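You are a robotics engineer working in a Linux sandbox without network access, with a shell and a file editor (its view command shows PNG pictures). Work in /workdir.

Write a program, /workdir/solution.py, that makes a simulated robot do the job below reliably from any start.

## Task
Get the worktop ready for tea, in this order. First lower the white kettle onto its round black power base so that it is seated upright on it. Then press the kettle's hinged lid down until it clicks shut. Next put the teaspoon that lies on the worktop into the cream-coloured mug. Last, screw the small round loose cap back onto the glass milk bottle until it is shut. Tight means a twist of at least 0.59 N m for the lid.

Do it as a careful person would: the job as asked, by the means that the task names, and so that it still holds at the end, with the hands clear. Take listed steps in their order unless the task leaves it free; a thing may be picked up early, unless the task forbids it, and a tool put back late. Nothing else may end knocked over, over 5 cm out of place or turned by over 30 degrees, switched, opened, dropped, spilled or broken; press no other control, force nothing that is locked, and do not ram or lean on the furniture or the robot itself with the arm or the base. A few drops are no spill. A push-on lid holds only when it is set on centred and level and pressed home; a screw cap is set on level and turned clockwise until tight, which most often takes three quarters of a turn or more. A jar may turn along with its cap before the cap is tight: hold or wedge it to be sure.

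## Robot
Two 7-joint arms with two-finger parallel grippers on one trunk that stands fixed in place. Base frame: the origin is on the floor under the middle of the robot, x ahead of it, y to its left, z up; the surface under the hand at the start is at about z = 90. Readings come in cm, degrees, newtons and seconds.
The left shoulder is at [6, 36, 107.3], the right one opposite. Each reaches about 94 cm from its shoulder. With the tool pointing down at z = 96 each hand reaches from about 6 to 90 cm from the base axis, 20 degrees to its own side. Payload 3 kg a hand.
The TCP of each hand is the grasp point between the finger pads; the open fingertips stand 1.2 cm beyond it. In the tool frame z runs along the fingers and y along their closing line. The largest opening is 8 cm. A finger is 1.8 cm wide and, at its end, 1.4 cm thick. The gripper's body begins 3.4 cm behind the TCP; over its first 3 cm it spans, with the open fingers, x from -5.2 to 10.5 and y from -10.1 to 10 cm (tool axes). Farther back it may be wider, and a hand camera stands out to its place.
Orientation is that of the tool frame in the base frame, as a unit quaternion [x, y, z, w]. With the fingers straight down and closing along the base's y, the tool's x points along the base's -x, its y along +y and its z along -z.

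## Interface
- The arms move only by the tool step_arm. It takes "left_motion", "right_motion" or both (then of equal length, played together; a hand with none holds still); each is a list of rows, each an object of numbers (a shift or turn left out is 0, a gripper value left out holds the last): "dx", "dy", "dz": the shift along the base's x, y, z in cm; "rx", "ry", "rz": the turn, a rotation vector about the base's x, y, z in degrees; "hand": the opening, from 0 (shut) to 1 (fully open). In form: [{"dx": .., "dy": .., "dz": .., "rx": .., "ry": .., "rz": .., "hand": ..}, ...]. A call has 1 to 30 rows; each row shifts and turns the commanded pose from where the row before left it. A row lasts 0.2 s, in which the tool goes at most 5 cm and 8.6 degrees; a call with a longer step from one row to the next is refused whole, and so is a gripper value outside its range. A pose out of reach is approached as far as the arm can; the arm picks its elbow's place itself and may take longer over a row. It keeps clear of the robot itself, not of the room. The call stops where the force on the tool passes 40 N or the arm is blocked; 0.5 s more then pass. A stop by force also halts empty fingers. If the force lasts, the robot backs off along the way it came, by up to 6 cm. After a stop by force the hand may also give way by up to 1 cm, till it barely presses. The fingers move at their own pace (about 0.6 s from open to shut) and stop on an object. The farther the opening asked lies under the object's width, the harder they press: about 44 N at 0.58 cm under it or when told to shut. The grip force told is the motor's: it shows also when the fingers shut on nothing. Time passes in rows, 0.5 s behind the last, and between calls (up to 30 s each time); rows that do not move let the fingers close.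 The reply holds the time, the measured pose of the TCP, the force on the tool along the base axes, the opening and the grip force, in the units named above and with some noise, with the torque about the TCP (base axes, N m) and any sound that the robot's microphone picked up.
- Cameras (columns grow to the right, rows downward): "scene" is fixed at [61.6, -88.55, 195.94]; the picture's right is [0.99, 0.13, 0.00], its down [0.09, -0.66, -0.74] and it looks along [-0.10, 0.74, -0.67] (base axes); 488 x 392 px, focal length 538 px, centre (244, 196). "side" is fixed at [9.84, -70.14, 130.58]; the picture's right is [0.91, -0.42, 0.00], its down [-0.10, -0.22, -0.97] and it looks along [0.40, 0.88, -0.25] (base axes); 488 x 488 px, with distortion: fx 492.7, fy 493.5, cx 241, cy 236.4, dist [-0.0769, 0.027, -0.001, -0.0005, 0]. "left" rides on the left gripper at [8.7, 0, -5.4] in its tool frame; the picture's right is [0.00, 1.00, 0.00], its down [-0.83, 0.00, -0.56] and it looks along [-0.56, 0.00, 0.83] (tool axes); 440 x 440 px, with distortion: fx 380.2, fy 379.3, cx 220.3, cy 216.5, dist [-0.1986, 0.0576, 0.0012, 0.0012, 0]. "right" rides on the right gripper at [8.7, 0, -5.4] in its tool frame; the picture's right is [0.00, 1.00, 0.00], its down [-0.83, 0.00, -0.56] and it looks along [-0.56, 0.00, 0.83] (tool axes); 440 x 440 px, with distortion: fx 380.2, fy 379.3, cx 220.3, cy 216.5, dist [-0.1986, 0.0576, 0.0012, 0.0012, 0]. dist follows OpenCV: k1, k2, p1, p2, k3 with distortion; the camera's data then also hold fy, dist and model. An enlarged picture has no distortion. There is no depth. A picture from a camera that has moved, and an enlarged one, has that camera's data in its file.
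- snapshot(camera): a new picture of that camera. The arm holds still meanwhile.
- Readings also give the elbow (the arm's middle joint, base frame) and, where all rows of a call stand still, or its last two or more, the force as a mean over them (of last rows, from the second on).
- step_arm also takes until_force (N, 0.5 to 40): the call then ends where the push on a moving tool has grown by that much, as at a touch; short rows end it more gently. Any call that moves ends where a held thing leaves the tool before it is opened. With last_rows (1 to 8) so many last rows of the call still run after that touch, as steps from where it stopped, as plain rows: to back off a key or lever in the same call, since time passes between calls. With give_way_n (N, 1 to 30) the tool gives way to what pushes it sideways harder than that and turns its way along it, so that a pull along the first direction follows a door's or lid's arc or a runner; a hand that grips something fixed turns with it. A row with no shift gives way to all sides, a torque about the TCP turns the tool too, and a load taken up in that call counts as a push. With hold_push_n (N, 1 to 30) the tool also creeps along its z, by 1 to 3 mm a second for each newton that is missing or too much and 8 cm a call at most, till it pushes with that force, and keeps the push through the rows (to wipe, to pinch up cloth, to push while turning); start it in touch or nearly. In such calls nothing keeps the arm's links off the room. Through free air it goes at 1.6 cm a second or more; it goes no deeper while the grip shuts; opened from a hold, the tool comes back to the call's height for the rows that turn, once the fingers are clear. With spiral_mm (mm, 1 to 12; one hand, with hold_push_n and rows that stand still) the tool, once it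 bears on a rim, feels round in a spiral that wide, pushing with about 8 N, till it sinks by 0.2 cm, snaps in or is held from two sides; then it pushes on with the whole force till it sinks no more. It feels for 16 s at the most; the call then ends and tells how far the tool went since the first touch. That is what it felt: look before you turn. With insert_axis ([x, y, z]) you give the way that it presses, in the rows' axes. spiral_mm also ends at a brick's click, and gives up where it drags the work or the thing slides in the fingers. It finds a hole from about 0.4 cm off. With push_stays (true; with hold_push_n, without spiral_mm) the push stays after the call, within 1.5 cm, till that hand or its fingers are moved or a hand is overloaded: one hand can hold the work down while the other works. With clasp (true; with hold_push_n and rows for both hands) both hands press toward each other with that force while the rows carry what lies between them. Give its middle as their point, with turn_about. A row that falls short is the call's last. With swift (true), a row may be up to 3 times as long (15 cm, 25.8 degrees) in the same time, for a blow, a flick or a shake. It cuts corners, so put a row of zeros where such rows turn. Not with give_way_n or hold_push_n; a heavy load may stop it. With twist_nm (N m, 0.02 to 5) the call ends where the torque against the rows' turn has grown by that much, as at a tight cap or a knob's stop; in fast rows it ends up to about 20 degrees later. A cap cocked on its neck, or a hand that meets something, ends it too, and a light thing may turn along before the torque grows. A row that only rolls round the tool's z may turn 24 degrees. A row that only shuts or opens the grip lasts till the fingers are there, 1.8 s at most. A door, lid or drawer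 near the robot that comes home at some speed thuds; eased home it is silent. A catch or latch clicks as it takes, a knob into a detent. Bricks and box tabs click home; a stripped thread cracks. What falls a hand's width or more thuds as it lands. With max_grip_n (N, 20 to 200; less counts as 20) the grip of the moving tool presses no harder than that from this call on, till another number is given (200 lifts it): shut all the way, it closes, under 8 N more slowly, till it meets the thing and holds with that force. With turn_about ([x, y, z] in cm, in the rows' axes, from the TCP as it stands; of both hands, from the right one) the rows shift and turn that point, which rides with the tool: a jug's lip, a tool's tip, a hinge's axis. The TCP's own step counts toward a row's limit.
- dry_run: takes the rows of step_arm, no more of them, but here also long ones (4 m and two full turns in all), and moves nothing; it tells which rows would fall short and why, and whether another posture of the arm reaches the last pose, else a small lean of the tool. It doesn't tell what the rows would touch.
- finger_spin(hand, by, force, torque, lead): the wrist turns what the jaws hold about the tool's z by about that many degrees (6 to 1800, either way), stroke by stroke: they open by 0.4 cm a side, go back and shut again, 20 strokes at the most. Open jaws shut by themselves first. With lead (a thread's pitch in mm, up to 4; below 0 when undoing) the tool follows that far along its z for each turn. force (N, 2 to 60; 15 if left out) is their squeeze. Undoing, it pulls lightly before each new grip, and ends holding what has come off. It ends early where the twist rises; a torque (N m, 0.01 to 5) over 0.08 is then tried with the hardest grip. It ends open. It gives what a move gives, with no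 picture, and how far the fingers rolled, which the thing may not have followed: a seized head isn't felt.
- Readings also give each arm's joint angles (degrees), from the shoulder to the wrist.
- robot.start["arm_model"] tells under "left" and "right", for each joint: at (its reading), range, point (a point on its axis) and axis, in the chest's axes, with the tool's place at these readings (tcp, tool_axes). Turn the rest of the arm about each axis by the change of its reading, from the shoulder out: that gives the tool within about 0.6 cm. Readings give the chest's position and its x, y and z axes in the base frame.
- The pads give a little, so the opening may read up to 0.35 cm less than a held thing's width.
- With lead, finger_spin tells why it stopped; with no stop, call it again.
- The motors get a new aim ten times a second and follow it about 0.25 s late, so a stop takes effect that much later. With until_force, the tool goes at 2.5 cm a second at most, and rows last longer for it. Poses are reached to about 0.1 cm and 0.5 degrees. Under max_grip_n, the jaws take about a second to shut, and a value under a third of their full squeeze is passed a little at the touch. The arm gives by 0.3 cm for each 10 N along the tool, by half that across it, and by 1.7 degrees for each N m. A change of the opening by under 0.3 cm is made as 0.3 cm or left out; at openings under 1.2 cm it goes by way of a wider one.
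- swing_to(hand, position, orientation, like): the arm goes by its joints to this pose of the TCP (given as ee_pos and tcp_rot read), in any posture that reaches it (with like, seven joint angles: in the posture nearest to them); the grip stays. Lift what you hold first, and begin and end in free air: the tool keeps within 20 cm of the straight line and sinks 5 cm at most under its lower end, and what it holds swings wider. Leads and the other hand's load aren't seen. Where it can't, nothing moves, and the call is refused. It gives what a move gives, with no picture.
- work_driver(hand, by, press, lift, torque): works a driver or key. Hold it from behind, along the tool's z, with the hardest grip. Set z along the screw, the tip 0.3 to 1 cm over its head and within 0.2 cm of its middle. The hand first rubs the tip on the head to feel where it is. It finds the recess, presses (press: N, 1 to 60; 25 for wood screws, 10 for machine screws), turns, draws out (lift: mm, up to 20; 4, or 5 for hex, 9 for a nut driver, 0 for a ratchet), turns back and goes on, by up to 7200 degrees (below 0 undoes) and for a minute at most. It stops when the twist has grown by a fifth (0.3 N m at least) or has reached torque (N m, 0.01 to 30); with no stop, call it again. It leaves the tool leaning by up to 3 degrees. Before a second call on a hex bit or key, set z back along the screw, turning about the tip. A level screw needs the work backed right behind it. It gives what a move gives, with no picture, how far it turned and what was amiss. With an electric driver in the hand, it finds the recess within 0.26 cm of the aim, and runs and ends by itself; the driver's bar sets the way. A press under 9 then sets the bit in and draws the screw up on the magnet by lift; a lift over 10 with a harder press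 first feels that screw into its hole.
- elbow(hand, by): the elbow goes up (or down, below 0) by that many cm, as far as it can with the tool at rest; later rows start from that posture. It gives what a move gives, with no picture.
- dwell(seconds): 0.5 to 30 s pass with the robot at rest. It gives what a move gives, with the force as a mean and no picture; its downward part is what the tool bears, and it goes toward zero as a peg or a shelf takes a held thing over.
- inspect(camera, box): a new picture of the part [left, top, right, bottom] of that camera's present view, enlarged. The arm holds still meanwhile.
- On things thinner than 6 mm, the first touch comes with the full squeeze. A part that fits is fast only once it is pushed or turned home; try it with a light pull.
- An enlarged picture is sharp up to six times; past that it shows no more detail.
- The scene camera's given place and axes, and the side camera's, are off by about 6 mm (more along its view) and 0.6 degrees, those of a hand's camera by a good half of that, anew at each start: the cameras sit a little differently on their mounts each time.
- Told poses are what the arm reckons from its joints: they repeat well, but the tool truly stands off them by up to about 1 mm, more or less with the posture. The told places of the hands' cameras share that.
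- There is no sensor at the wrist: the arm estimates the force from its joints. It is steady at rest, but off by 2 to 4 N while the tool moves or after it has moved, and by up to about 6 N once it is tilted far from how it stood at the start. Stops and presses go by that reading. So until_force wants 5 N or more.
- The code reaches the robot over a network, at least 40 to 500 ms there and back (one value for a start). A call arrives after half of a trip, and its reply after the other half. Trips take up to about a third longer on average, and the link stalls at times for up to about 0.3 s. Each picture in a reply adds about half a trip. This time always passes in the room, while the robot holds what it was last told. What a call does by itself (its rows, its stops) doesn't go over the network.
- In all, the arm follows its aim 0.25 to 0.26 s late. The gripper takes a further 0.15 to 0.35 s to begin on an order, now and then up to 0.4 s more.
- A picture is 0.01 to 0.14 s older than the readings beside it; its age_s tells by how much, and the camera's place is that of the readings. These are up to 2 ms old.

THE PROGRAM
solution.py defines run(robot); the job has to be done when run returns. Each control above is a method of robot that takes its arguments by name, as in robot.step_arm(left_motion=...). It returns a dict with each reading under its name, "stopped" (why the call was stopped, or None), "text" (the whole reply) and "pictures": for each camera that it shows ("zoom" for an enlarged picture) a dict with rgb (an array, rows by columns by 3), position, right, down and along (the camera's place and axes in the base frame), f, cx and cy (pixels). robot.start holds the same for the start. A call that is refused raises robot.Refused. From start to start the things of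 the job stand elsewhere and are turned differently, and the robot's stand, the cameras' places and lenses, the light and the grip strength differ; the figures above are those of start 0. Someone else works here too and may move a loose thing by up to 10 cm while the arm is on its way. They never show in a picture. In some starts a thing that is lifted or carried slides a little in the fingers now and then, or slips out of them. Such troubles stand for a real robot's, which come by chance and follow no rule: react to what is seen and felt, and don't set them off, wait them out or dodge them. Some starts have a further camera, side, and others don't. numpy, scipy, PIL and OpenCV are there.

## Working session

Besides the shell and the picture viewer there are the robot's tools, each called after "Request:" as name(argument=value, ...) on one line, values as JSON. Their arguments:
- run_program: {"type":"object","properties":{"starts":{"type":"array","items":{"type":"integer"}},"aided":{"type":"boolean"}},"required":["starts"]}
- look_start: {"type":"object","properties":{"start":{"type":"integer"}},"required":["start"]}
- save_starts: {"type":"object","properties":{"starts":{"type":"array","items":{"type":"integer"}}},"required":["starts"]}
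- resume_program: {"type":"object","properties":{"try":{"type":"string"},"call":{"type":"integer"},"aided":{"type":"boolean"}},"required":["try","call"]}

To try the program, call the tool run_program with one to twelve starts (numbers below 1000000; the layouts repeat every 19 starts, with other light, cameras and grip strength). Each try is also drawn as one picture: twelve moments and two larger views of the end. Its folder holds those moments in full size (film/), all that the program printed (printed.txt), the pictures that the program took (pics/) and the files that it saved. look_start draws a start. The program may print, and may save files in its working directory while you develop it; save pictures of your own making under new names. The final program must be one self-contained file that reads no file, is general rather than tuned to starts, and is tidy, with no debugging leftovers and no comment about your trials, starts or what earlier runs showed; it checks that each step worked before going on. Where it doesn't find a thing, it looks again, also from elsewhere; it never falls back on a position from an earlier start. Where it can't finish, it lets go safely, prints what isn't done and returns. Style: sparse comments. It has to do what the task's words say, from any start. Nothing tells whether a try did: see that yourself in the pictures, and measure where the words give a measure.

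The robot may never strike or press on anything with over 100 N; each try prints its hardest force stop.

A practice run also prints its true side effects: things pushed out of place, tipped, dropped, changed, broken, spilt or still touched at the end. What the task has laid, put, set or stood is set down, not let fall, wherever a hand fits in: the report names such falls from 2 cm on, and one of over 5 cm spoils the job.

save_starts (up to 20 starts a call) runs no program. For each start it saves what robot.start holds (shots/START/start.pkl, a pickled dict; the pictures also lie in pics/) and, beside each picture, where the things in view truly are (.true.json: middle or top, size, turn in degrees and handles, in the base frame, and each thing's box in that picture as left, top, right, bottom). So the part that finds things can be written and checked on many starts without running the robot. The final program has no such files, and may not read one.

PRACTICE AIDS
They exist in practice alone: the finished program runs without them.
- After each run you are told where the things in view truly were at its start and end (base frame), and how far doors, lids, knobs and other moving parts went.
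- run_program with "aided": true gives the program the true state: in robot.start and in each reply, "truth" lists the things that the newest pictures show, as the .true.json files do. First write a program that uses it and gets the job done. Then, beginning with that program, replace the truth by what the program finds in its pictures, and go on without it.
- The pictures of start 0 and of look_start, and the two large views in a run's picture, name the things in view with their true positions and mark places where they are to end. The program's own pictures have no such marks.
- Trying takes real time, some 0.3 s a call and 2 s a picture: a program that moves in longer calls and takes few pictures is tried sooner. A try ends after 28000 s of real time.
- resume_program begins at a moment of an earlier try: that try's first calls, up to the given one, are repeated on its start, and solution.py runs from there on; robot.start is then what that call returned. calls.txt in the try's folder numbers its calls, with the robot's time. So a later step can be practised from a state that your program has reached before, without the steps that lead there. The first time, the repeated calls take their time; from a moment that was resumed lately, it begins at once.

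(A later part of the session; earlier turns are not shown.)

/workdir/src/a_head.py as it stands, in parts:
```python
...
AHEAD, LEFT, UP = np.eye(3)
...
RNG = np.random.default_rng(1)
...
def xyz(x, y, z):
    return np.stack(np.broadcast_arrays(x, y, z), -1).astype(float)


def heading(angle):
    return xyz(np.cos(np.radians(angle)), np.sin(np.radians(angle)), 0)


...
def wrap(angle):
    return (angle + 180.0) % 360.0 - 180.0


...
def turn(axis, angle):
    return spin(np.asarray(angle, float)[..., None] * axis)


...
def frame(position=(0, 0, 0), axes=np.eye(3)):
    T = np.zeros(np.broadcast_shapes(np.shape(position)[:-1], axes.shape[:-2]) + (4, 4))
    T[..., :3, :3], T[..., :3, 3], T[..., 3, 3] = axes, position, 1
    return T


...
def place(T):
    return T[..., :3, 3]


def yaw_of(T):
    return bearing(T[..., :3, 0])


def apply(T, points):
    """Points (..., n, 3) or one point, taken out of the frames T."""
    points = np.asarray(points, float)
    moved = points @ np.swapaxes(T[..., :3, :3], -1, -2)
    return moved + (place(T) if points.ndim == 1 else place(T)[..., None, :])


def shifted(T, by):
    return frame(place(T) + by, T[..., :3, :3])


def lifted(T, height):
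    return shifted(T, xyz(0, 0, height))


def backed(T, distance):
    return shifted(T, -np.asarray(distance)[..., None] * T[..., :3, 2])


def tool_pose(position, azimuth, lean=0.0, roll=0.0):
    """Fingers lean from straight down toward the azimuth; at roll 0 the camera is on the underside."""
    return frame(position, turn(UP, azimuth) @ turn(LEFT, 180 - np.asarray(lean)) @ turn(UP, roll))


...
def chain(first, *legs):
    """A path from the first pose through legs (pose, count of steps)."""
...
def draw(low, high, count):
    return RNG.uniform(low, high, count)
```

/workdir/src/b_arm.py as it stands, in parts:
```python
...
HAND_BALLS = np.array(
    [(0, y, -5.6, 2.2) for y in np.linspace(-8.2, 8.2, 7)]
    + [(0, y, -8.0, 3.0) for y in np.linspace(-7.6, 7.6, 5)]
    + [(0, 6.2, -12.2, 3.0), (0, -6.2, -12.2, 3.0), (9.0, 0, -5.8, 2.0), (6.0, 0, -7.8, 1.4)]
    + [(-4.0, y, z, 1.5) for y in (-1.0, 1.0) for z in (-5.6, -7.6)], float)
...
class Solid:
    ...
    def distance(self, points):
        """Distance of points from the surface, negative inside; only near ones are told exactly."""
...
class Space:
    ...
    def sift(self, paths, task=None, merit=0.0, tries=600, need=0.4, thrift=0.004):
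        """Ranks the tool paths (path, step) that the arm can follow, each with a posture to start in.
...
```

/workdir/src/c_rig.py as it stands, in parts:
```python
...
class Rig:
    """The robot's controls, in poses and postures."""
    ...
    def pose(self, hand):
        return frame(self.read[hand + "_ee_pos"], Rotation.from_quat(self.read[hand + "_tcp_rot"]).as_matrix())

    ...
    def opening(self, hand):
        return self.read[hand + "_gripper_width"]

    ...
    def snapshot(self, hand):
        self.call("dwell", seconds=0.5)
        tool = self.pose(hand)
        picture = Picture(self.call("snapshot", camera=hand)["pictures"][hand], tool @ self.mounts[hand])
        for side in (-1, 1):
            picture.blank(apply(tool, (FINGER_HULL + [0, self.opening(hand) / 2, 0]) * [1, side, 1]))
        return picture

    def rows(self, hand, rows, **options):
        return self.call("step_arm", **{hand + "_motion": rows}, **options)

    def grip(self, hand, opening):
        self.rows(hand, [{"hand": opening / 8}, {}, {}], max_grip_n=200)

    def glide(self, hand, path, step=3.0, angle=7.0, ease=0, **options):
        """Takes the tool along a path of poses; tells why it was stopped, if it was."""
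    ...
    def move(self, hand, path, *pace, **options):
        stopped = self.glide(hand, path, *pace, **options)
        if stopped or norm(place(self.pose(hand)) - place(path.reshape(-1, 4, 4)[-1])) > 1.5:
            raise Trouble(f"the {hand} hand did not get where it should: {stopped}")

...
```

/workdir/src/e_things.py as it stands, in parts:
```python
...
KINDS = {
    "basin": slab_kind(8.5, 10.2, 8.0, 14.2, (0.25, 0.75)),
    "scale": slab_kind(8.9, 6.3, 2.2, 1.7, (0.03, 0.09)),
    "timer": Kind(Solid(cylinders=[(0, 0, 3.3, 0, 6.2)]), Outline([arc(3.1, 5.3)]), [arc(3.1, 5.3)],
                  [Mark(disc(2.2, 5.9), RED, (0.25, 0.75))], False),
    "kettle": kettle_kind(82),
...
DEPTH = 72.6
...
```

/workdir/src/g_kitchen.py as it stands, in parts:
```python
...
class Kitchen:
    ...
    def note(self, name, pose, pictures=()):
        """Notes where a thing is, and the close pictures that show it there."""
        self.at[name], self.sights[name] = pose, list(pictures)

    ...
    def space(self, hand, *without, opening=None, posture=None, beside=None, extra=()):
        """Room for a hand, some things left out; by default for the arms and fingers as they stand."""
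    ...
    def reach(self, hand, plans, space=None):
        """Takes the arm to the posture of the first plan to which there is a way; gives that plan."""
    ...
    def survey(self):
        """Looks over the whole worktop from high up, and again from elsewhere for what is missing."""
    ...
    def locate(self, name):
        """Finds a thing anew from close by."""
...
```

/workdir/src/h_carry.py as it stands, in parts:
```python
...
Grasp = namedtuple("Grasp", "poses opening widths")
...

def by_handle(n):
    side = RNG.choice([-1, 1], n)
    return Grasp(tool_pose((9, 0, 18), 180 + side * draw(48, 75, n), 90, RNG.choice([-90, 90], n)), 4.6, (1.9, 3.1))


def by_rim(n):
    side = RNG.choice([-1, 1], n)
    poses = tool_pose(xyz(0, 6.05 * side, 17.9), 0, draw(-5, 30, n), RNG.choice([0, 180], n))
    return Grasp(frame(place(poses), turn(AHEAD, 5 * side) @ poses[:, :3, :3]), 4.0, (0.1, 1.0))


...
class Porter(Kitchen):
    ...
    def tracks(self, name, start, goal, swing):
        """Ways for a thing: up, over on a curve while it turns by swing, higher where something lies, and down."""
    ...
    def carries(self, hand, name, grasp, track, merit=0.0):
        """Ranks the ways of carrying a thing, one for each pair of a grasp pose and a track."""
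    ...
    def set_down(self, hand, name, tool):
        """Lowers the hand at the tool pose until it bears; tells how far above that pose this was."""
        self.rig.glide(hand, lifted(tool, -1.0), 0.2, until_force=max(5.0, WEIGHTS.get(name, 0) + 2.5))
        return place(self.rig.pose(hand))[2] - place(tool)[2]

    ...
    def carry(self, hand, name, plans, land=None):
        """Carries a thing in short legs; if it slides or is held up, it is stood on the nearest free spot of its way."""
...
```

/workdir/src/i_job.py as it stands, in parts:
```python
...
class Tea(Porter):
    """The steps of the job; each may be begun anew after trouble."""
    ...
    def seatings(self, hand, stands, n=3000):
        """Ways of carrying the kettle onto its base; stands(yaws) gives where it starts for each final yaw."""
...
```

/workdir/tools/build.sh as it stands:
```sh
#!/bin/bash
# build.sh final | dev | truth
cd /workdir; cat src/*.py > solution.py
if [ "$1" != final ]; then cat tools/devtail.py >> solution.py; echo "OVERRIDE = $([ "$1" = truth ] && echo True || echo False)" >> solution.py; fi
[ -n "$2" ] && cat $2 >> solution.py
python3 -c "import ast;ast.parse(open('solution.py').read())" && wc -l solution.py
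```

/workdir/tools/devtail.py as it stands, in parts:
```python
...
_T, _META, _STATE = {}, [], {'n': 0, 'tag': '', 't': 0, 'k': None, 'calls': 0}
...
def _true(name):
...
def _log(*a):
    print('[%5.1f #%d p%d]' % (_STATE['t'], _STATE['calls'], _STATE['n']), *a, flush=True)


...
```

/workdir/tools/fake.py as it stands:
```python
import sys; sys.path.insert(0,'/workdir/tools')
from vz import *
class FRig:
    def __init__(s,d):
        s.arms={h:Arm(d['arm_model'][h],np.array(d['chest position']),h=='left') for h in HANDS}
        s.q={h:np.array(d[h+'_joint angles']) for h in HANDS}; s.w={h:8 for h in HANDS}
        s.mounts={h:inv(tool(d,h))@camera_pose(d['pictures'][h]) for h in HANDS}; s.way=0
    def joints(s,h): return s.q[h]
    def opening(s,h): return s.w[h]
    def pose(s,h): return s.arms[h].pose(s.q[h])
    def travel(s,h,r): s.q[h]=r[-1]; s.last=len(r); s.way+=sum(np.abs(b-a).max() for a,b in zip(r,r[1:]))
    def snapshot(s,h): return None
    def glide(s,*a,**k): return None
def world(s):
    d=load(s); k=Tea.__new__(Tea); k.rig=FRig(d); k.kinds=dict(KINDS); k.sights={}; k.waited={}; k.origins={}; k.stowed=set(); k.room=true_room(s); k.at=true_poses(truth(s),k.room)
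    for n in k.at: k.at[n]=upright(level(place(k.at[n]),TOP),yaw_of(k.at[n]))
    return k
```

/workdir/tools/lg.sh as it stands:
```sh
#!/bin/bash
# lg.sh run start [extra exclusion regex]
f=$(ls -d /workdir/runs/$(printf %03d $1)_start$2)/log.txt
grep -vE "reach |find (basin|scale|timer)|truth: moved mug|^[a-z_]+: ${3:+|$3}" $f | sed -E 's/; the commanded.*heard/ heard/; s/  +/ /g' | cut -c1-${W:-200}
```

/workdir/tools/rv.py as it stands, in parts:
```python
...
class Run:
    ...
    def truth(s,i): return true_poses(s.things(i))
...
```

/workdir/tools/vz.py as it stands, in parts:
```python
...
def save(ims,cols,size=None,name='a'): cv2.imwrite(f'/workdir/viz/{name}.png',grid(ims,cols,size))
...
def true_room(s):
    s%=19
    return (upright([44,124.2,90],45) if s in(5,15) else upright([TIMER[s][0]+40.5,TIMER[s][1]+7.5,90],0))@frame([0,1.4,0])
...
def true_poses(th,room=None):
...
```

```bash
cd /workdir && mkdir -p extra && cat > extra/grasp.py <<'EOF'


def run(robot):
    try:
        tea = Tea(Rig(robot))
        rig = tea.rig
        tea.survey()
        tea.locate('kettle')
        variants = [(x, az, pitch, z) for az in (50, 62, 75) for x, pitch, z in ((9.0, 0, 18), (8.6, 0, 18), (8.2, 0, 17.95), (8.4, 5, 17.98))] + [(8.4, 88, 0, 18), (8.0, 88, 0, 17.95), (8.0, 88, 5, 17.95), (8.0, 75, 5, 17.95)]
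        for x, az, pitch, z in variants:
            rig.snapshot('left')
            K = _true('kettle')
            tea.note('kettle', K)
            options = []
            for side, roll in itertools.product((-1, 1), (-90, 90)):
                g = frame((x, 0, z), turn(LEFT, -pitch)) @ tool_pose((0, 0, 0), 180 + side * az, 90, roll)
                paths = chain(backed(K @ g, 9), (K @ g, 3), (lifted(K @ g, 3), 1))[None]
                plans = tea.space('left', 'kettle', opening=4.6).sift(paths, None, tries=200)
                inner = apply(g, [8.7, 0, -5.4])[0] < 10
                gap = (tea.kinds['kettle'].solid.distance(apply(g, HAND_BALLS[:, :3])) - HAND_BALLS[:, 3]).min()
                if plans and gap > 0.2:
                    options.append((plans[0].score + 3 * inner, g, plans, inner, gap))
            if not options:
                _log('no way', x, az, pitch)
                continue
            _, g, plans, inner, gap = max(options, key=lambda o: o[0])
            rig.grip('left', 4.6)
            tea.reach('left', plans)
            rig.snapshot('left')
            K = _true('kettle')
            tool = K @ g
            if rig.glide('left', np.array([backed(tool, 5), tool]), until_force=8):
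                _log('blocked')
            rig.grip('left', 0)
            _STATE['tag'] = 'gripped'
            rig.snapshot('left')
            out = ['%.2f' % rig.opening('left')]
            rig.glide('left', lifted(tool, 3), 1.5, ease=2)
            _STATE['tag'] = 'lifted'
            for force in (200, 33, 29, 26, 23, 20):
                if force < 200:
                    rig.rows('left', [{'hand': 0}, {}, {}, {}, {}], max_grip_n=force)
                if force in (200, 26, 20):
                    rig.snapshot('left')
                t = _T['kettle']
                out.append('%.0f:%d/%.2f/%.1f' % (rig.read['left_finger_force'], t['tilt'], rig.opening('left'), t['centre'][2] - 102.8))
            _STATE['tag'] = ''
            _log('RESULT x', x, 'az', az, 'pitch', pitch, 'inner', inner, 'gap %.1f' % gap, *out)
            rig.glide('left', tool, 0.3, until_force=18)
            rig.grip('left', 4.6)
            rig.glide('left', backed(rig.pose('left'), 9), 1.5, ease=3)
    finally:
        _json.dump(_META, open('meta.json', 'w'))
EOF
tools/build.sh dev extra/grasp.py; grep -h "carry kettle" runs/018_start*/log.txt | cut -c1-150
```

```text
2037 solution.py
[ 82.0 #45 p14] carry kettle left from [53.24 28.75 90.  ] yaw [100. -62.] to [57.46 41.95 90.  ] lift 3.2 grasp z [ 0.33  0.08 -0.94] [ 0.    6.05 17
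[134.9 #60 p16] carry kettle left from [57.54 42.24 90.  ] yaw [-62. -87.] to [97.9 49.1 91.7] lift 3.8 grasp z [-0.5   0.86  0.  ] [ 9.  0. 18.]
[ 44.9 #28 p9] carry kettle left from [51.29 42.8  90.  ] yaw [-165.  172.] to [98.5 28.9 91.6] lift 3.8 grasp z [-0.39 -0.92  0.  ] [ 9.  0. 18.]
[ 48.4 #30 p9] carry kettle left from [39.4  32.84 90.  ] yaw [  3. -32.] to [46.05 39.02 90.  ] lift 2.2 grasp z [ 0.27 -0.08 -0.96] [ 0.   -6.05 17.
[ 98.6 #45 p11] carry kettle left from [45.77 38.94 90.  ] yaw [-32. -88.] to [92.  57.  91.7] lift 3.8 grasp z [-0.47  0.88  0.  ] [ 9.  0. 18.]
[ 55.2 #29 p9] carry kettle left from [51.37 30.33 90.  ] yaw [ 82. -62.] to [49.27 35.98 90.  ] lift 2.2 grasp z [ 0.32  0.08 -0.95] [ 0.    6.05 17.
[112.4 #46 p11] carry kettle left from [49.24 36.24 90.  ] yaw [-62. -82.] to [90.4 42.6 91.7] lift 3.8 grasp z [-0.41  0.91  0.  ] [ 9.  0. 18.]
[ 45.7 #27 p9] carry kettle left from [40.66 30.49 90.  ] yaw [ 38. -93.] to [89.4 36.2 91.7] lift 7.8 grasp z [-0.31  0.95  0.  ] [ 9.  0. 18.]
[ 55.5 #33 p9] carry kettle left from [15.39 74.83 90.  ] yaw [130. -75.] to [12.52 72.26 90.  ] lift 3.2 grasp z [ 0.28  0.08 -0.96] [ 0.    6.05 17.
[106.5 #49 p11] carry kettle left from [12.6  72.29 90.  ] yaw [ -75. -146.] to [57.  98.2 91.7] lift 3.8 grasp z [-0.61 -0.79  0.  ] [ 9.  0. 18.]
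[ 52.5 #27 p9] carry kettle left from [45.94 38.41 90.  ] yaw [-27. -80.] to [47.83 31.   90.  ] lift 3.2 grasp z [ 0.28  0.08 -0.96] [ 0.    6.05 17.
[105.2 #42 p11] carry kettle left from [48.02 31.16 90.  ] yaw [-81. -93.] to [94.9 40.  91.7] lift 7.8 grasp z [-0.53  0.85  0.  ] [ 9.  0. 18.]
[ 53.2 #28 p9] carry kettle left from [53.79 22.62 90.  ] yaw [-176. -168.] to [98.9 45.3 91.7] lift 3.8 grasp z [-0.62 -0.78  0.  ] [ 9.  0. 18.]
[ 47.5 #28 p9] carry kettle left from [47.71 35.24 90.  ] yaw [117.   3.] to [52.79 39.45 90.  ] lift 2.2 grasp z [ 0.31  0.08 -0.95] [ 0.    6.05 17.
[103.4 #46 p11] carry kettle left from [54.01 45.38 90.  ] yaw [  4. -84.] to [96.7 46.1 91.5] lift 3.8 grasp z [-0.33  0.94  0.  ] [ 9.  0. 18.]
[ 63.5 #31 p9] carry kettle left from [45.25 51.3  90.  ] yaw [-91. 179.] to [98.3 44.5 91.7] lift 3.8 grasp z [-0.48 -0.88  0.  ] [ 9.  0. 18.]
```

Request:
run_program(starts=[6], aided=true)

```text
start 6: the program ran to its end; ended at 122 s after 82 calls; force stops 0; side effects: none; picture: runs/031_start6/film.png
truly, at the start (base frame, cm): kettle middle [48.7, 37.0, 99.8], turned -27.0 degrees; kettle base top [94.9, 40.0, 91.7], turned -73.0 degrees; kettle lid middle [50.7, 36.1, 115.6], turned to 81.8 degrees (shut 0.0, open 82.0); teaspoon middle [43.7, -10.0, 90.7], turned -157.0 degrees; mug middle [55.7, 9.0, 94.7], turned -5.0 degrees; glass milk bottle middle [68.3, -1.9, 99.4], turned -151.0 degrees
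truly, at the end (base frame, cm): kettle middle [48.9, 37.1, 99.8], turned -27.0 degrees; kettle base top [94.9, 40.0, 91.7], turned -73.0 degrees; kettle lid middle [50.8, 36.2, 115.6], turned to 82.0 degrees (shut 0.0, open 82.0); teaspoon middle [43.7, -10.0, 90.7], turned -157.0 degrees; mug middle [55.7, 9.0, 94.7], turned -5.0 degrees; glass milk bottle middle [68.3, -1.9, 99.4], turned -151.0 degrees; kettle switch middle [46.6, 27.4, 92.2], turned to 0.0 degrees (shut 0.0, open 14.0); dial middle [69.0, 48.0, 94.8], turned to 0.0 degrees (shut 0.0, open 355.0); kitchen scale middle [75.5, 15.0, 90.9], turned -90.0 degrees; kitchen timer middle [69.0, 48.0, 91.7], turned -75.0 degrees
truly, parts that move: kettle lid turns from 0 (shut) to 82 (open) degrees: 81.8 at the start, 81.8 to 82 on the way, 82 at the end; kettle switch turns from 0 (shut) to 14 (open) degrees: 0 at the start, 0 to 0 on the way, 0 at the end; dial turns from 0 (shut) to 355 (open) degrees: 0 at the start, 0 to 0 on the way, 0 at the end; kitchen scale tare button slides from 0 (shut) to 2 (open) mm: -0 at the start, -0 to -0 on the way, -0 at the end
```

```bash
cd /workdir && W=230 tools/lg.sh 31 6 "find "
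```

```text
[ 3.9 #4 p2] room [109.56 56.3 90. ] -0.21218303169511796
[ 44.9 #22 p7] surveyed; room [109.51 57. 90. ] 0.21753531465299952 None
[ 50.1 #27 p9] no way 9.0 50 0
[ 52.0 #29 p10] no way 8.6 50 0
[ 53.9 #31 p11] no way 8.2 50 0
[ 55.7 #33 p12] no way 8.4 50 5
[ 57.7 #35 p13] no way 9.0 62 0
[ 59.6 #37 p14] no way 8.6 62 0
[ 61.5 #39 p15] no way 8.2 62 0
[ 63.4 #41 p16] no way 8.4 62 5
[ 65.2 #43 p17] no way 9.0 75 0
[ 67.0 #45 p18] no way 8.6 75 0
[ 85.8 #55 p20] grip left 2.45 39.2 [ 53.21 34.68 107.91]
[103.9 #69 p24] RESULT x 8.2 az 75 pitch 0 inner False gap 0.3 2.45 39:2/2.45/0.3 39:2/2.45/0.3 24:2/2.45/0.2 24:2/2.45/0.2 24:2/2.45/0.2 20:2/2.48/0.2
[113.3 #74 p25] no way 8.4 75 5
[115.3 #76 p26] no way 8.4 88 0
[117.4 #78 p27] no way 8.0 88 0
[119.5 #80 p28] no way 8.0 88 5
[121.3 #82 p29] no way 8.0 75 5
```

```bash
cd /workdir && python3 - <<'EOF'
s=open('extra/grasp.py').read()
s=s.replace("""        variants =""","""        K = tea.at['kettle']
        n = 1500
        track = tea.tracks('kettle', K, np.array([50, 40, 90.]), np.full(n, wrap(-85 - yaw_of(K))))
        tea.carry('left', 'kettle', tea.carries('left', 'kettle', by_rim(n), track))
        tea.locate('kettle')
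        variants =""")
s=s.replace("((9.0, 0, 18), (8.6, 0, 18), (8.2, 0, 17.95), (8.4, 5, 17.98))] + [(8.4, 88, 0, 18), (8.0, 88, 0, 17.95), (8.0, 88, 5, 17.95), (8.0, 75, 5, 17.95)]",
 "((9.2, 0, 18), (8.8, 0, 18), (8.5, 0, 18), (8.2, 0, 17.95), (8.3, 3, 17.98))] + [(8.4, 88, 0, 18), (8.0, 88, 3, 17.95), (8.0, 75, 3, 17.95)]")
s=s.replace("gap > 0.2","gap > -0.3")
open('extra/grasp.py','w').write(s)
EOF
tools/build.sh dev extra/grasp.py
```

```text
2042 solution.py
```

Request:
run_program(starts=[6], aided=true)

```text
start 6: the program ran to its end; ended at 497 s after 313 calls; force stops 0; side effects: none; picture: runs/032_start6/film.png
truly, at the start (base frame, cm): kettle middle [48.7, 37.0, 99.8], turned -27.0 degrees; kettle base top [94.9, 40.0, 91.7], turned -73.0 degrees; kettle lid middle [50.7, 36.1, 115.6], turned to 81.8 degrees (shut 0.0, open 82.0); teaspoon middle [43.7, -10.0, 90.7], turned -157.0 degrees; mug middle [55.7, 9.0, 94.7], turned -5.0 degrees; glass milk bottle middle [68.3, -1.9, 99.4], turned -151.0 degrees
truly, at the end (base frame, cm): kettle middle [50.7, 36.1, 99.8], turned -85.0 degrees; kettle base top [94.9, 40.0, 91.7], turned -73.0 degrees; kettle lid middle [50.6, 38.9, 109.9], turned to -0.0 degrees (shut 0.0, open 82.0); teaspoon middle [43.7, -10.0, 90.7], turned -157.0 degrees; mug middle [55.7, 9.0, 94.7], turned -5.0 degrees; glass milk bottle middle [68.3, -1.9, 99.4], turned -151.0 degrees; kettle switch middle [41.3, 32.9, 92.2], turned to 0.0 degrees (shut 0.0, open 14.0); dial middle [69.0, 48.0, 94.8], turned to 0.0 degrees (shut 0.0, open 355.0); kitchen timer middle [69.0, 48.0, 91.7], turned -75.0 degrees; kitchen scale middle [75.5, 15.0, 90.9], turned -90.0 degrees
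truly, parts that move: kettle lid turns from 0 (shut) to 82 (open) degrees: 81.8 at the start, -0 to 82 on the way, -0 at the end; kettle switch turns from 0 (shut) to 14 (open) degrees: 0 at the start, 0 to 0 on the way, 0 at the end; dial turns from 0 (shut) to 355 (open) degrees: 0 at the start, 0 to 0 on the way, 0 at the end; kitchen scale tare button slides from 0 (shut) to 2 (open) mm: -0 at the start, -0 to -0 on the way, -0 at the end
```

```bash
cd /workdir && W=230 tools/lg.sh 32 6 "find |grip left"
```

```text
[ 3.6 #4 p2] room [109.56 56.3 90. ] -0.21218303169511796
[ 43.1 #22 p7] surveyed; room [109.51 56.95 90. ] 0.16978883172543094 None
[ 46.2 #25 p8] carry kettle left from [45.4 38.47 90. ] yaw [-26. -85.] to [50. 40. 90.] lift 1.3 1.3 open 4.0
[ 57.9 #29 p9] confirm kettle 0.58 err [-0.47 0.2 0. ] yaw 0.1 tilt 0
[ 62.6 #32 p10] confirm kettle 0.57 err [-0.48 0.18 0. ] yaw 0.3 tilt 0
[ 78.5 #39 p10] set_down left 0.16 [-1.0, -0.9, -5.3] [0.21, -0.6, 0.07] 0.38
[ 83.0 #41 p10] legs 13:7.5/0.38/1 13:8.0/0.38/0 13:7.8/0.38/1 13:8.0/0.38/2
[126.7 #69 p17] RESULT x 9.2 az 50 pitch 0 inner True gap 1.0 2.67 38:4/2.62/-0.2 39:4/2.62/-0.2 23:4/2.62/-0.2 24:4/2.62/-0.2 24:4/2.62/-0.2 20:4/2.62/-0.3
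[167.4 #94 p23] RESULT x 8.8 az 50 pitch 0 inner True gap 0.9 2.52 39:1/2.52/0.1 39:1/2.52/0.1 24:0/2.55/0.1 24:0/2.55/0.1 24:0/2.55/0.1 20:0/2.55/0.1
[207.2 #119 p29] RESULT x 8.5 az 50 pitch 0 inner True gap 0.9 2.50 39:1/2.50/0.2 40:1/2.50/0.2 24:1/2.50/0.2 24:1/2.50/0.3 24:1/2.50/0.3 19:1/2.50/0.2
[245.5 #144 p35] RESULT x 8.2 az 50 pitch 0 inner True gap 0.6 2.48 40:4/2.40/0.4 39:4/2.40/0.4 23:4/2.40/0.4 24:4/2.40/0.4 24:4/2.40/0.4 20:4/2.40/0.4
[251.3 #146 p35] truth: kettle lid 81.9 -> -0.0
[251.3 #146 p35] step_arm stopped: heard: click
[284.0 #169 p41] RESULT x 8.3 az 50 pitch 3 inner True gap 0.9 2.40 39:1/2.40/0.2 39:1/2.40/0.2 23:1/2.40/0.2 24:1/2.40/0.2 23:1/2.40/0.2 20:1/2.40/0.3
[322.0 #194 p47] RESULT x 9.2 az 62 pitch 0 inner True gap 1.4 2.70 40:5/2.60/-0.3 39:5/2.60/-0.3 24:5/2.62/-0.3 23:5/2.62/-0.3 24:5/2.62/-0.3 20:5/2.65/-0.4
[325.8 #195 p47] step_arm stopped: stopped in row 11 (left hand): the force on the tool changed by as much as was asked heard: None
[360.2 #219 p53] RESULT x 8.8 az 62 pitch 0 inner True gap 1.2 2.52 39:0/2.52/0.0 39:0/2.52/0.0 24:1/2.55/0.1 24:1/2.55/0.1 24:1/2.55/0.1 20:1/2.55/0.0
[398.2 #244 p59] RESULT x 8.5 az 62 pitch 0 inner True gap 1.1 2.48 39:2/2.48/0.4 39:2/2.48/0.4 24:2/2.50/0.4 24:2/2.50/0.4 24:2/2.50/0.4 20:2/2.50/0.4
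[436.1 #269 p65] RESULT x 8.2 az 62 pitch 0 inner True gap 1.0 2.48 39:2/2.45/0.3 39:2/2.45/0.3 24:2/2.48/0.3 24:2/2.48/0.3 24:2/2.48/0.3 20:2/2.48/0.3
[474.1 #294 p71] RESULT x 8.3 az 62 pitch 3 inner True gap 1.0 2.40 39:1/2.40/0.3 40:1/2.40/0.3 24:1/2.40/0.3 23:1/2.40/0.3 24:1/2.40/0.3 20:0/2.40/0.3
[483.3 #299 p72] no way 9.2 75 0
[485.2 #301 p73] no way 8.8 75 0
[487.0 #303 p74] no way 8.5 75 0
[488.9 #305 p75] no way 8.2 75 0
[490.8 #307 p76] no way 8.3 75 3
[492.8 #309 p77] no way 8.4 88 0
[494.6 #311 p78] no way 8.0 88 3
[496.6 #313 p79] no way 8.0 75 3
```

```bash
cd /workdir && cat tools/plan.py; cat exp/p1.txt exp/p2.txt | cut -c1-220 | grep -i -E "kettle|seat|turn" | head -60
```

```text
"""offline planning feasibility"""
import sys; sys.path.insert(0,'/workdir/tools')
from fake import *
import multiprocessing as mp
def one(s):
    out=[]; P=lambda *a: out.append(' '.join(map(str,a)))
    k=world(s); t=time.time(); k.park(*HANDS); P(s,'|')
    def lifts(p): return 'lift %s'%(place(p[0].track[1:-1])[:,2]-90).round().astype(int)
    try:
        h='left'; p=k.seatings(h,lambda _:k.at['kettle']); P('seat',len(p))
        if not p:
            p=k.turnings(h); P('turn',len(p),p[0].grasp.opening,'%.1f'%p[0].score,lifts(p)); k.reach(h,p); k.at['kettle']=p[0].track[-1]; p=k.seatings(h,lambda _:k.at['kettle']); P('seat',len(p))
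        k.reach(h,p); P('%.1f'%p[0].score,lifts(p),'%.0fs |'%(time.time()-t)); k.at['kettle']=p[0].track[-1]; k.park(h)
        p=k.seatings(h,lambda _:k.at['kettle']); P('reseat',len(p))
        P('lid',len(k.lid_pushes(h)[1]),len(k.lid_presses(h)[1]),'|'); k.kinds['kettle']=kettle_kind(0)
    except (Trouble,IndexError) as e: P('KETTLE FAIL',e)
    t=time.time()
    try:
        r=k.plan_spoon()
        if not r:
            hand,p=k.spoon_shifts(); P('SHIFT',hand,len(p),'%.1f'%p[0].score); k.at['spoon']=p[0].track[-1]@upright((0,0,0),bearing(p[0].grasp.poses[:3,1]*np.sign(p[0].grasp.poses[1,1]))-90); r=k.plan_spoon()
        hand,grasp,picks=r; k.rig.w[hand]=3; pick=k.reach(hand,picks); held=grasp.poses[pick.index]; del k.at['spoon']; k.rig.w[hand]=.7; k.rig.way=0
        k.bring(hand,'spoon',held,k.spoon_drops(hand,held)[1]); P('spoon',hand,'%.1f'%pick.score,'way %d/%d'%(k.rig.way,k.rig.last),'%.0fs |'%(time.time()-t))
    except (Trouble,ValueError) as e: P('SPOON FAIL',e)
    k.at.pop('spoon',0); k.park(*HANDS); k.kinds['mug']=mug_kind(True); t=time.time()
    try:
        home=k.at['bottle']; cs=list(itertools.islice(k.cappings(),8)); holder,grasp,plan,move,_=max(cs,key=lambda c:c.score); P('cap',holder,np.round([c.score for c in cs]),move and (move[0],len(move[1]),lifts(move[1])))
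        if move: k.at['bottle']=move[1][0].track[-1]
        k.rig.w[holder]=8; k.reach(holder,[plan]); k.rig.q[holder]=k.rig.arms[holder].solve((k.at['bottle']@grasp.poses)[None],plan.posture[None])[0][0]; h=partner(holder)
        plans=k.twists(h,k.at['bottle'])[1]; g,plans=k.cap_picks(h,k.at['bottle'],posture=plans[0].posture); k.rig.w[h]=6.5
        pick=k.reach(h,plans); del k.at['cap']; k.rig.w[h]=4.2; sw,plans=k.twists(h,k.at['bottle']); k.rig.way=0; pl=k.bring(h,'cap',g.poses[pick.index],plans)
        P('sweep',sw[pl.index],'way %d/%d'%(k.rig.way,k.rig.last),'%.0fs'%(time.time()-t))
    except (Trouble,IndexError) as e: P('CAP FAIL',e)
    return ' '.join(out)
if __name__=='__main__':
    with mp.Pool(2) as pool:
        for r in pool.imap(one,list(map(int,sys.argv[1:]))): print(r,flush=True)
0 | seat 0 turn 53 4.0 2.1 lift [1 1 1 1 1 1 1 1 1 1 1 1] seat 222 1.4 lift [1 1 1 1 1 1 4 4 4 4 4 4] 55s | reseat 659 lid 438 209 | spoon right 5.5 way 68/3 13s | cap right [14.  8. 14. 12.  8. 11.  7.  6.] ('right', 23
1 | seat 0 turn 48 4.0 2.0 lift [1 1 1 1 1 1 1 1 1 1 1 1] seat 89 0.6 lift [1 1 1 1 1 1 4 4 4 4 4 4] 60s | reseat 263 lid 337 199 | spoon right 5.5 way 70/4 11s | cap left [ 9.  9. 10. 10. 10.  8.  9. -0.] ('left', 331, 
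2 | seat 0 turn 341 4.0 2.5 lift [1 1 1 1 1 1 1 1 1 1 1 1] seat 212 1.9 lift [1 1 1 1 1 1 1 4 4 4 4 4] 61s | reseat 457 lid 508 394 | spoon right 3.8 way 66/3 12s | cap right [14.  9.  8. 14. 13.  9.  7. 13.] ('right', 1
3 | seat 0 turn 32 4.0 2.2 lift [1 1 1 1 1 1 1 1 1 1 1 1] seat 168 1.7 lift [1 1 1 1 1 1 4 4 4 4 4 4] 61s | reseat 400 lid 320 183 | spoon right 5.3 way 47/4 10s | cap left [12. 12. 14. 14. 14.  9.  9. 10.] ('right', 260
4 | seat 123 -1.4 lift [1 1 4 4 4 4 4 4 4 4 4 4] 11s | reseat 505 lid 485 326 | spoon right 4.2 way 128/3 10s | cap right [12.  6.  8. 10. 10. -2.  9.  8.] ('right', 204, 'lift [1 1 1 1 1 1 1 1 1 1 1 1]') sweep 160 way 4
5 | seat 0 turn 67 4.0 -3.8 lift [4 4 1 1 1 1 1 1 1 1 1 1] seat 64 -1.1 lift [1 1 1 1 1 1 1 4 4 4 4 4] 34s | reseat 0 lid 748 658 | spoon left 5.6 way 64/3 10s | cap right [13. 11.  8.  9. 12.  8. 10. 13.] ('left', 287, 
6 | seat 0 turn 419 4.0 3.9 lift [1 1 1 1 1 1 1 1 1 1 1 1] seat 76 -0.5 lift [1 1 1 1 1 1 4 4 4 4 4 4] 52s | reseat 439 lid 189 262 | spoon right 5.5 way 74/3 9s | cap left [14. 13.  7. 12. 13.  9. 15. 14.] ('right', 351
7 | seat 296 0.1 lift [1 1 4 4 4 4 4 4 4 4 4 4] 15s | reseat 614 lid 194 21 | SHIFT right 731 3.6 spoon right 5.5 way 78/4 14s | cap left [16. 15. 14. 14. 14. 10. 13. 13.] None sweep 260 way 80/5 23s
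8 | seat 0 turn 27 4.0 2.5 lift [1 1 1 1 1 1 1 1 1 1 1 1] seat 116 1.5 lift [1 1 1 1 1 1 1 4 4 4 4 4] 26s | reseat 226 lid 408 214 | spoon left 5.1 way 54/4 6s | cap left [13.  8.  8. 11. 13. 13. 13. 11.] ('right', 334, 
9 | seat 374 1.3 lift [1 1 1 1 1 1 1 4 4 4 4 4] 7s | reseat 637 lid 189 58 | spoon right 4.6 way 68/4 6s | cap left [15. 14. 13. 13. 13. 12.  6. 12.] ('left', 354, 'lift [1 1 1 1 1 1 1 1 1 1 1 1]') sweep 260 way 92/4 21s
10 | seat 352 1.6 lift [1 1 1 1 1 1 1 4 4 4 4 4] 15s | reseat 527 lid 261 62 | spoon left 5.4 way 100/4 13s | cap left [14. 11. 16. 11. 11. 11. 13. 12.] ('right', 616, 'lift [1 1 1 1 1 1 1 1 1 1 1 1]') sweep 260 way 64/3
11 | seat 0 turn 92 4.0 1.7 lift [1 1 1 1 1 1 1 1 1 1 1 1] seat 337 0.4 lift [1 1 1 1 1 1 1 4 4 4 4 4] 48s | reseat 377 lid 96 84 | spoon right 5.6 way 67/5 11s | cap right [13. 12. 15. 13. 11. 15. 14. 14.] ('right', 241
12 | seat 0 turn 192 4.0 3.7 lift [1 1 1 1 1 1 1 1 1 1 1 1] seat 200 1.6 lift [1 1 1 1 1 1 4 4 4 4 4 4] 64s | reseat 334 lid 165 137 | spoon right 3.6 way 62/3 11s | cap right [11. 13.  7. 14. 10. 12. 10.  8.] ('left', 1
13 | seat 203 1.7 lift [1 1 1 1 1 1 4 4 4 4 4 4] 14s | reseat 595 lid 84 165 | spoon right 5.7 way 67/3 7s | cap left [12. 10. -0. 15.  9.  9.  8.  8.] ('right', 257, 'lift [1 1 1 1 1 1 1 1 1 1 1 1]') sweep 160 way 19/4 
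14 | seat 0 turn 164 4.0 3.3 lift [1 1 1 1 1 1 1 1 1 1 1 1] seat 54 -0.7 lift [1 1 1 4 4 4 4 4 4 4 4 4] 39s | reseat 513 lid 324 231 | SHIFT right 319 0.2 spoon left 5.3 way 72/4 14s | cap left [11. 14. 12. 12. 11. 13. 1
15 | seat 208 1.3 lift [1 1 1 1 1 1 1 4 4 4 4 4] 13s | reseat 334 lid 799 447 | spoon left 3.1 way 124/2 6s | cap right [11. 15. 12. 14. 14. 13. 14. 14.] ('left', 488, 'lift [1 1 1 1 1 1 1 1 1 1 1 1]') sweep 310 way 88/5
16 | seat 128 0.5 lift [1 1 1 1 1 4 4 4 4 4 4 4] 9s | reseat 817 lid 305 228 | spoon left 2.8 way 81/4 14s | cap left [ 5. 12. 12. 12. 12. 11. 10. 10.] ('left', 147, 'lift [1 1 1 1 1 1 1 1 1 1 1 1]') sweep 260 way 78/4 4
17 | seat 234 1.3 lift [1 1 1 1 1 1 1 4 4 4 4 4] 13s | reseat 660 lid 389 363 | spoon left 5.5 way 78/5 13s | cap left [12. 13. 11. 11. 11.  9. 11.  6.] ('right', 282, 'lift [1 1 1 1 1 1 1 1 1 1 1 1]') sweep 260 way 36/3
18 | seat 263 -11.0 lift [8 8 8 8 8 8 8 8 8 8 8 8] 11s | reseat 262 lid 302 237 | spoon left 4.8 way 55/4 6s | cap right [20. 20. 20. 20. 16. 20. 20. 19.] None sweep 310 way 73/3 13s
```

```bash
cd /workdir && cat tools/core.py tools/fake.py | head -80; cat > exp/top.py <<'EOF'
import sys; sys.path.insert(0,'/workdir/tools')
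from rv import *
ims=[]
for s in range(19):
    room=true_room(s); P=true_poses(truth(s),room); k=3.0
    im=np.full((int(125*k),int(125*k),3),255,np.uint8)
    def px(p):
        q=apply(inv(room),p); return tuple(np.round([(-q[1]+5)*k,(-q[0]+3)*k]).astype(int).tolist())
    cv2.rectangle(im,px(apply(room,[0,0,0.])),px(apply(room,[-DEPTH,-120,0.])),(0,0,0),1)
    for n,T in P.items():
        for b in KINDS[n].solid.shell:
            cv2.circle(im,px(apply(T,b[:3])),max(1,int(b[3]*k)),{'kettle':(255,0,0),'base':(0,0,0),'mug':(0,160,255),'timer':(0,0,255),'bottle':(0,200,0)}.get(n,(150,150,150)),-1)
    for y in(36,-36): cv2.circle(im,px(np.array([6,y,90.])),5,(255,0,255),-1)
    cv2.putText(im,str(s),(300,30),0,0.8,(0,0,0),2); ims.append(im)
save(ims,5)
EOF
python3 exp/top.py
```

```text
import glob
for _f in sorted(glob.glob('/workdir/src/*.py')):
    exec(compile(open(_f).read(),_f,'exec'),globals())
import sys; sys.path.insert(0,'/workdir/tools')
from vz import *
class FRig:
    def __init__(s,d):
        s.arms={h:Arm(d['arm_model'][h],np.array(d['chest position']),h=='left') for h in HANDS}
        s.q={h:np.array(d[h+'_joint angles']) for h in HANDS}; s.w={h:8 for h in HANDS}
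        s.mounts={h:inv(tool(d,h))@camera_pose(d['pictures'][h]) for h in HANDS}; s.way=0
    def joints(s,h): return s.q[h]
    def opening(s,h): return s.w[h]
    def pose(s,h): return s.arms[h].pose(s.q[h])
    def travel(s,h,r): s.q[h]=r[-1]; s.last=len(r); s.way+=sum(np.abs(b-a).max() for a,b in zip(r,r[1:]))
    def snapshot(s,h): return None
    def glide(s,*a,**k): return None
def world(s):
    d=load(s); k=Tea.__new__(Tea); k.rig=FRig(d); k.kinds=dict(KINDS); k.sights={}; k.waited={}; k.origins={}; k.stowed=set(); k.room=true_room(s); k.at=true_poses(truth(s),k.room)
    for n in k.at: k.at[n]=upright(level(place(k.at[n]),TOP),yaw_of(k.at[n]))
    return k
```

View /workdir/viz/a.png

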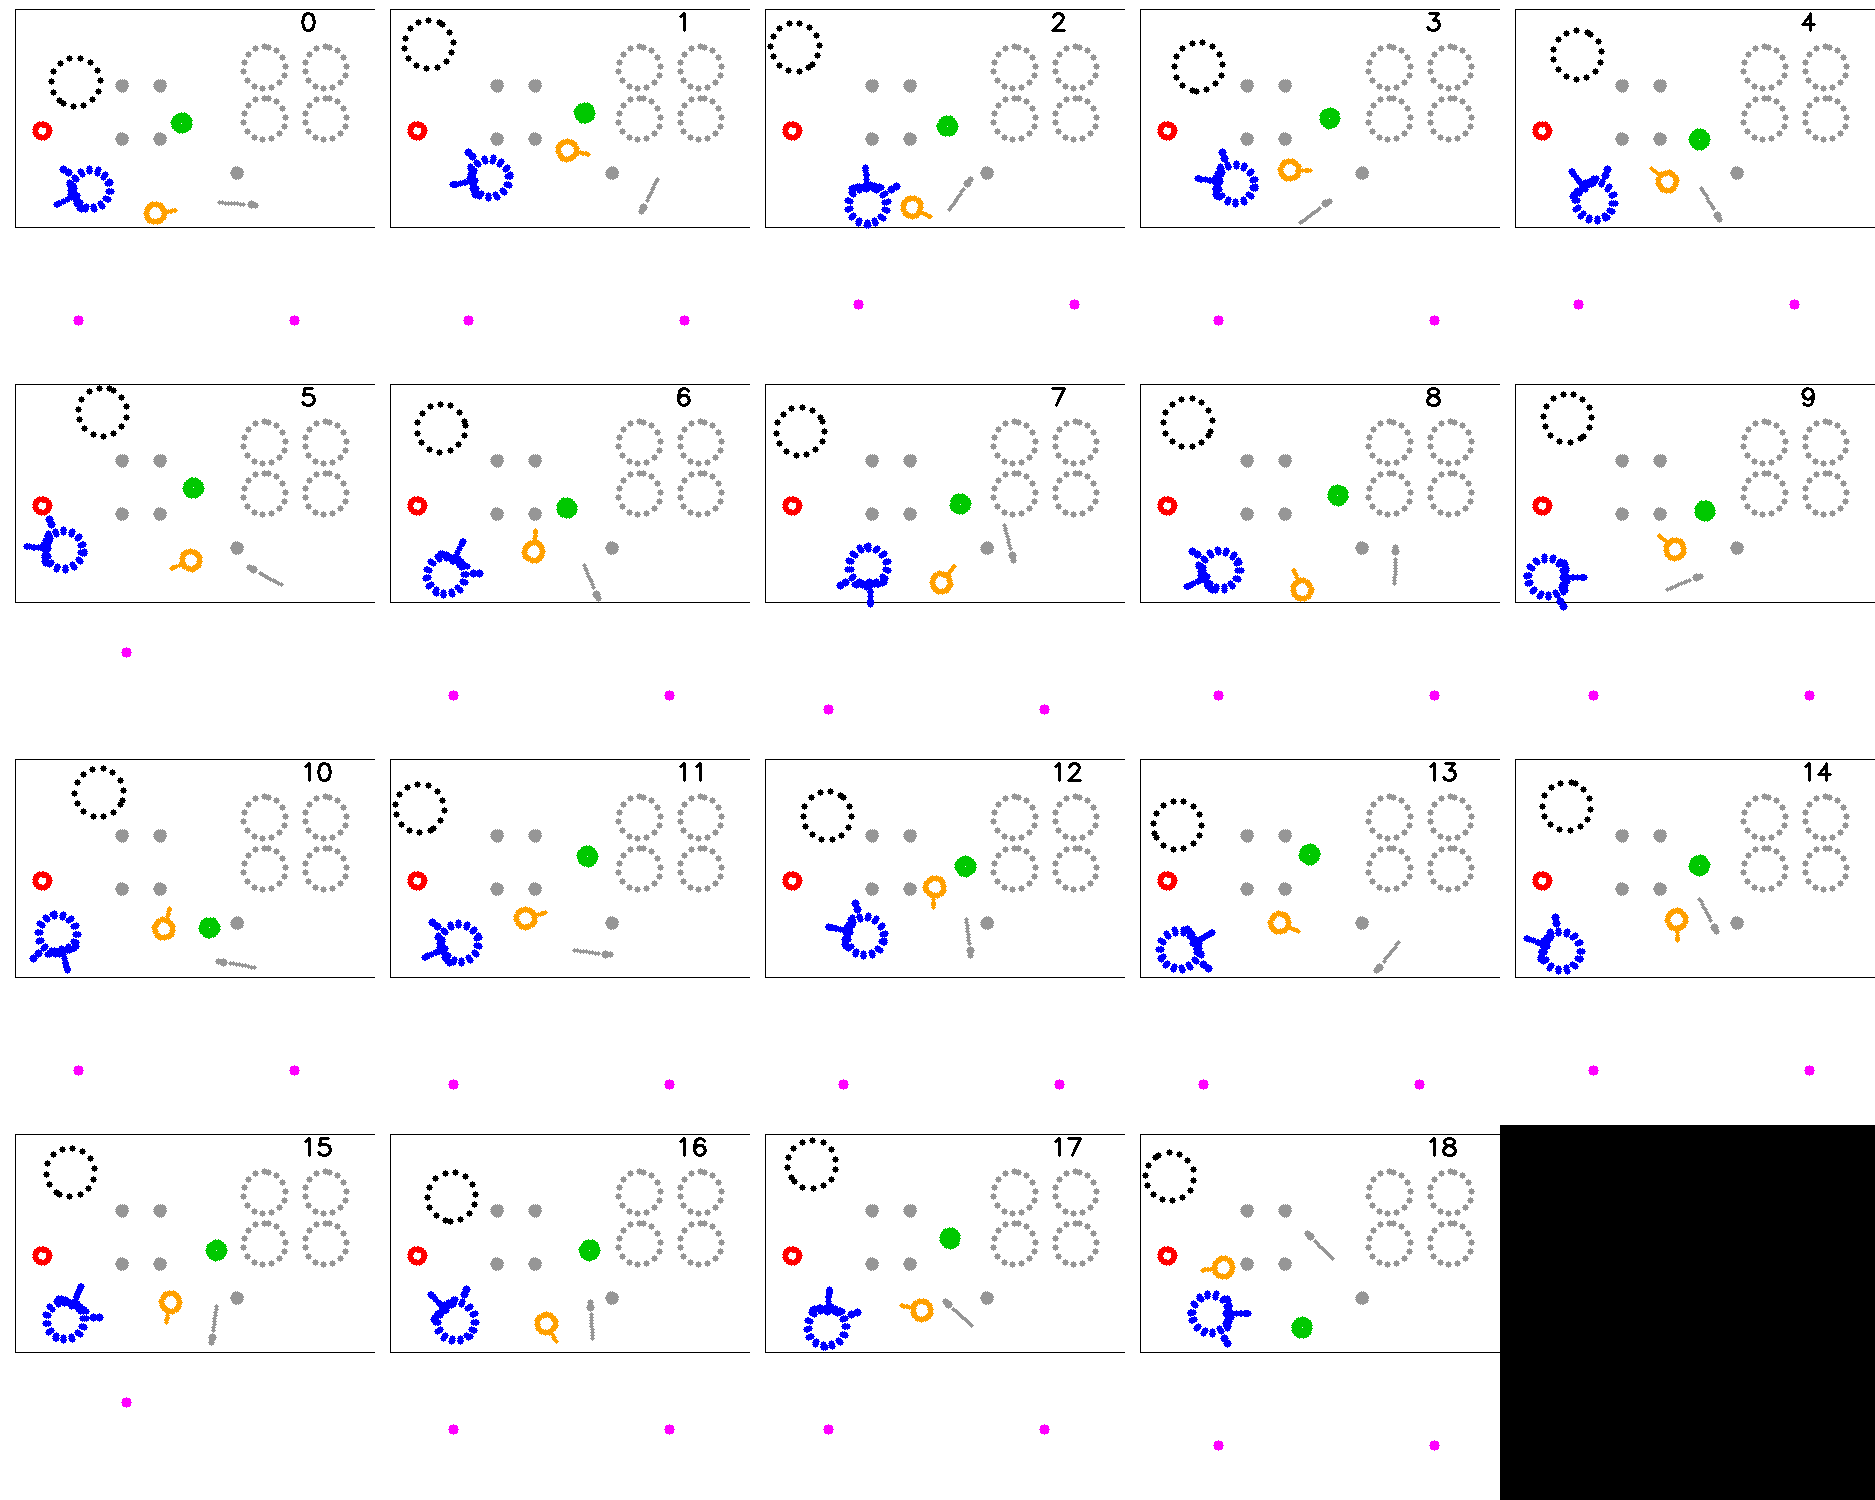

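```bash
cd /workdir && python3 - <<'EOF'
s=open('src/h_carry.py').read()
old=s[s.index("def by_handle(n):"):s.index("def by_rim(n):")]
new='''def by_handle(n):
    """Over and under the straight top of the handle, short of the bend that would make the kettle nod."""
    skew = RNG.choice([-1, 1], n) * draw(52, 75, n)
    bar = frame(xyz(9.6 - 0.9 / np.sin(np.radians(np.abs(skew))), 0, 17.98), turn(LEFT, -1))
    return Grasp(bar @ backed(tool_pose((0, 0, 0), 180 + skew, 90, RNG.choice([-90, 90], n)), 0.3), 4.6, (1.9, 3.1))


'''
s=s.replace(old,new)
open('src/h_carry.py','w').write(s)
EOF
cat > extra/base.py <<'EOF'


def run(robot):
    try:
        tea = Tea(Rig(robot))
        rig = tea.rig
        tea.survey()
        tea.locate('base')
        tea.locate('kettle')
        for x, az, inner_wanted in ((8.55, 62, False), (9.2, 62, False), (9.6, 62, False), (9.6, 55, True), (8.55, 70, False), (9.4, 55, False)):
            rig.snapshot('left')
            K = _true('kettle')
            tea.note('kettle', K)
            options = []
            for side, roll in itertools.product((-1, 1), (-90, 90)):
                g = frame((x, 0, 17.98), turn(LEFT, -1)) @ backed(tool_pose((0, 0, 0), 180 + side * az, 90, roll), 0.3)
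                paths = chain(backed(K @ g, 9), (K @ g, 3), (lifted(K @ g, 3), 1))[None]
                plans = tea.space('left', 'kettle', opening=4.6).sift(paths, None, tries=200)
                inner = apply(g, [8.7, 0, -5.4])[0] < 10
                if plans and inner == inner_wanted:
                    options.append((plans[0].score, g, plans, inner))
            if not options:
                _log('no way', x, az)
                continue
            _, g, plans, inner = max(options, key=lambda o: o[0])
            rig.grip('left', 4.6)
            tea.reach('left', plans)
            rig.snapshot('left')
            K = _true('kettle')
            tool = K @ g
            if rig.glide('left', np.array([backed(tool, 5), tool]), until_force=8):
                _log('blocked')
            rig.grip('left', 0)
            _STATE['tag'] = 'gripped'
            rig.snapshot('left')
            _STATE['tag'] = 'lifted'
            out = []
            for h in (1.3, 3.7):
                rig.glide('left', lifted(tool, h), 1.5, ease=2)
                rig.snapshot('left')
                out.append('%.2f %d' % (rig.opening('left'), _T['kettle']['tilt']))
            _STATE['tag'] = ''
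            _log('RESULT x', x, 'az', az, 'inner', inner, *out)
            rig.glide('left', tool, 0.3, until_force=18, max_grip_n=20)
            rig.grip('left', 4.6)
            rig.glide('left', backed(rig.pose('left'), 9), 1.5, ease=3)
        tea.locate('kettle')

        def land(hand, name, tool):
            _STATE['tag'] = 'lifted'
            rig.snapshot(hand)
            _log('kettle', _T['kettle'], _T['kettle base'])
            for d, az in ((0, 0), (0.4, 90), (0.8, 90), (1.2, 90), (2, 90), (3, 90), (0.4, 270), (0.8, 270), (1.2, 270), (2, 270), (0.5, 180), (1, 180), (2, 180), (0.5, 0), (1, 0), (1.2, 200)):
                pose = shifted(tool, d * heading(az))
                rig.move(hand, np.array([lifted(rig.pose(hand), 0.5), lifted(pose, 2)]), 0.5, ease=1)
                h = tea.set_down(hand, name, pose)
                _log('probe', d, az, '%.2f' % h, place(_true('kettle')) - place(_true('base')), _T['kettle']['tilt'], _T['kettle base']['top'])
        tea.carry('left', 'kettle', tea.seatings('left', lambda _: tea.at['kettle']), land)
        rig.snapshot('left')
        _log('after', place(_true('kettle')) - place(_true('base')), _T['kettle'])
    finally:
        _json.dump(_META, open('meta.json', 'w'))
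EOF
tools/build.sh dev extra/base.py
```

```text
2048 solution.py
```

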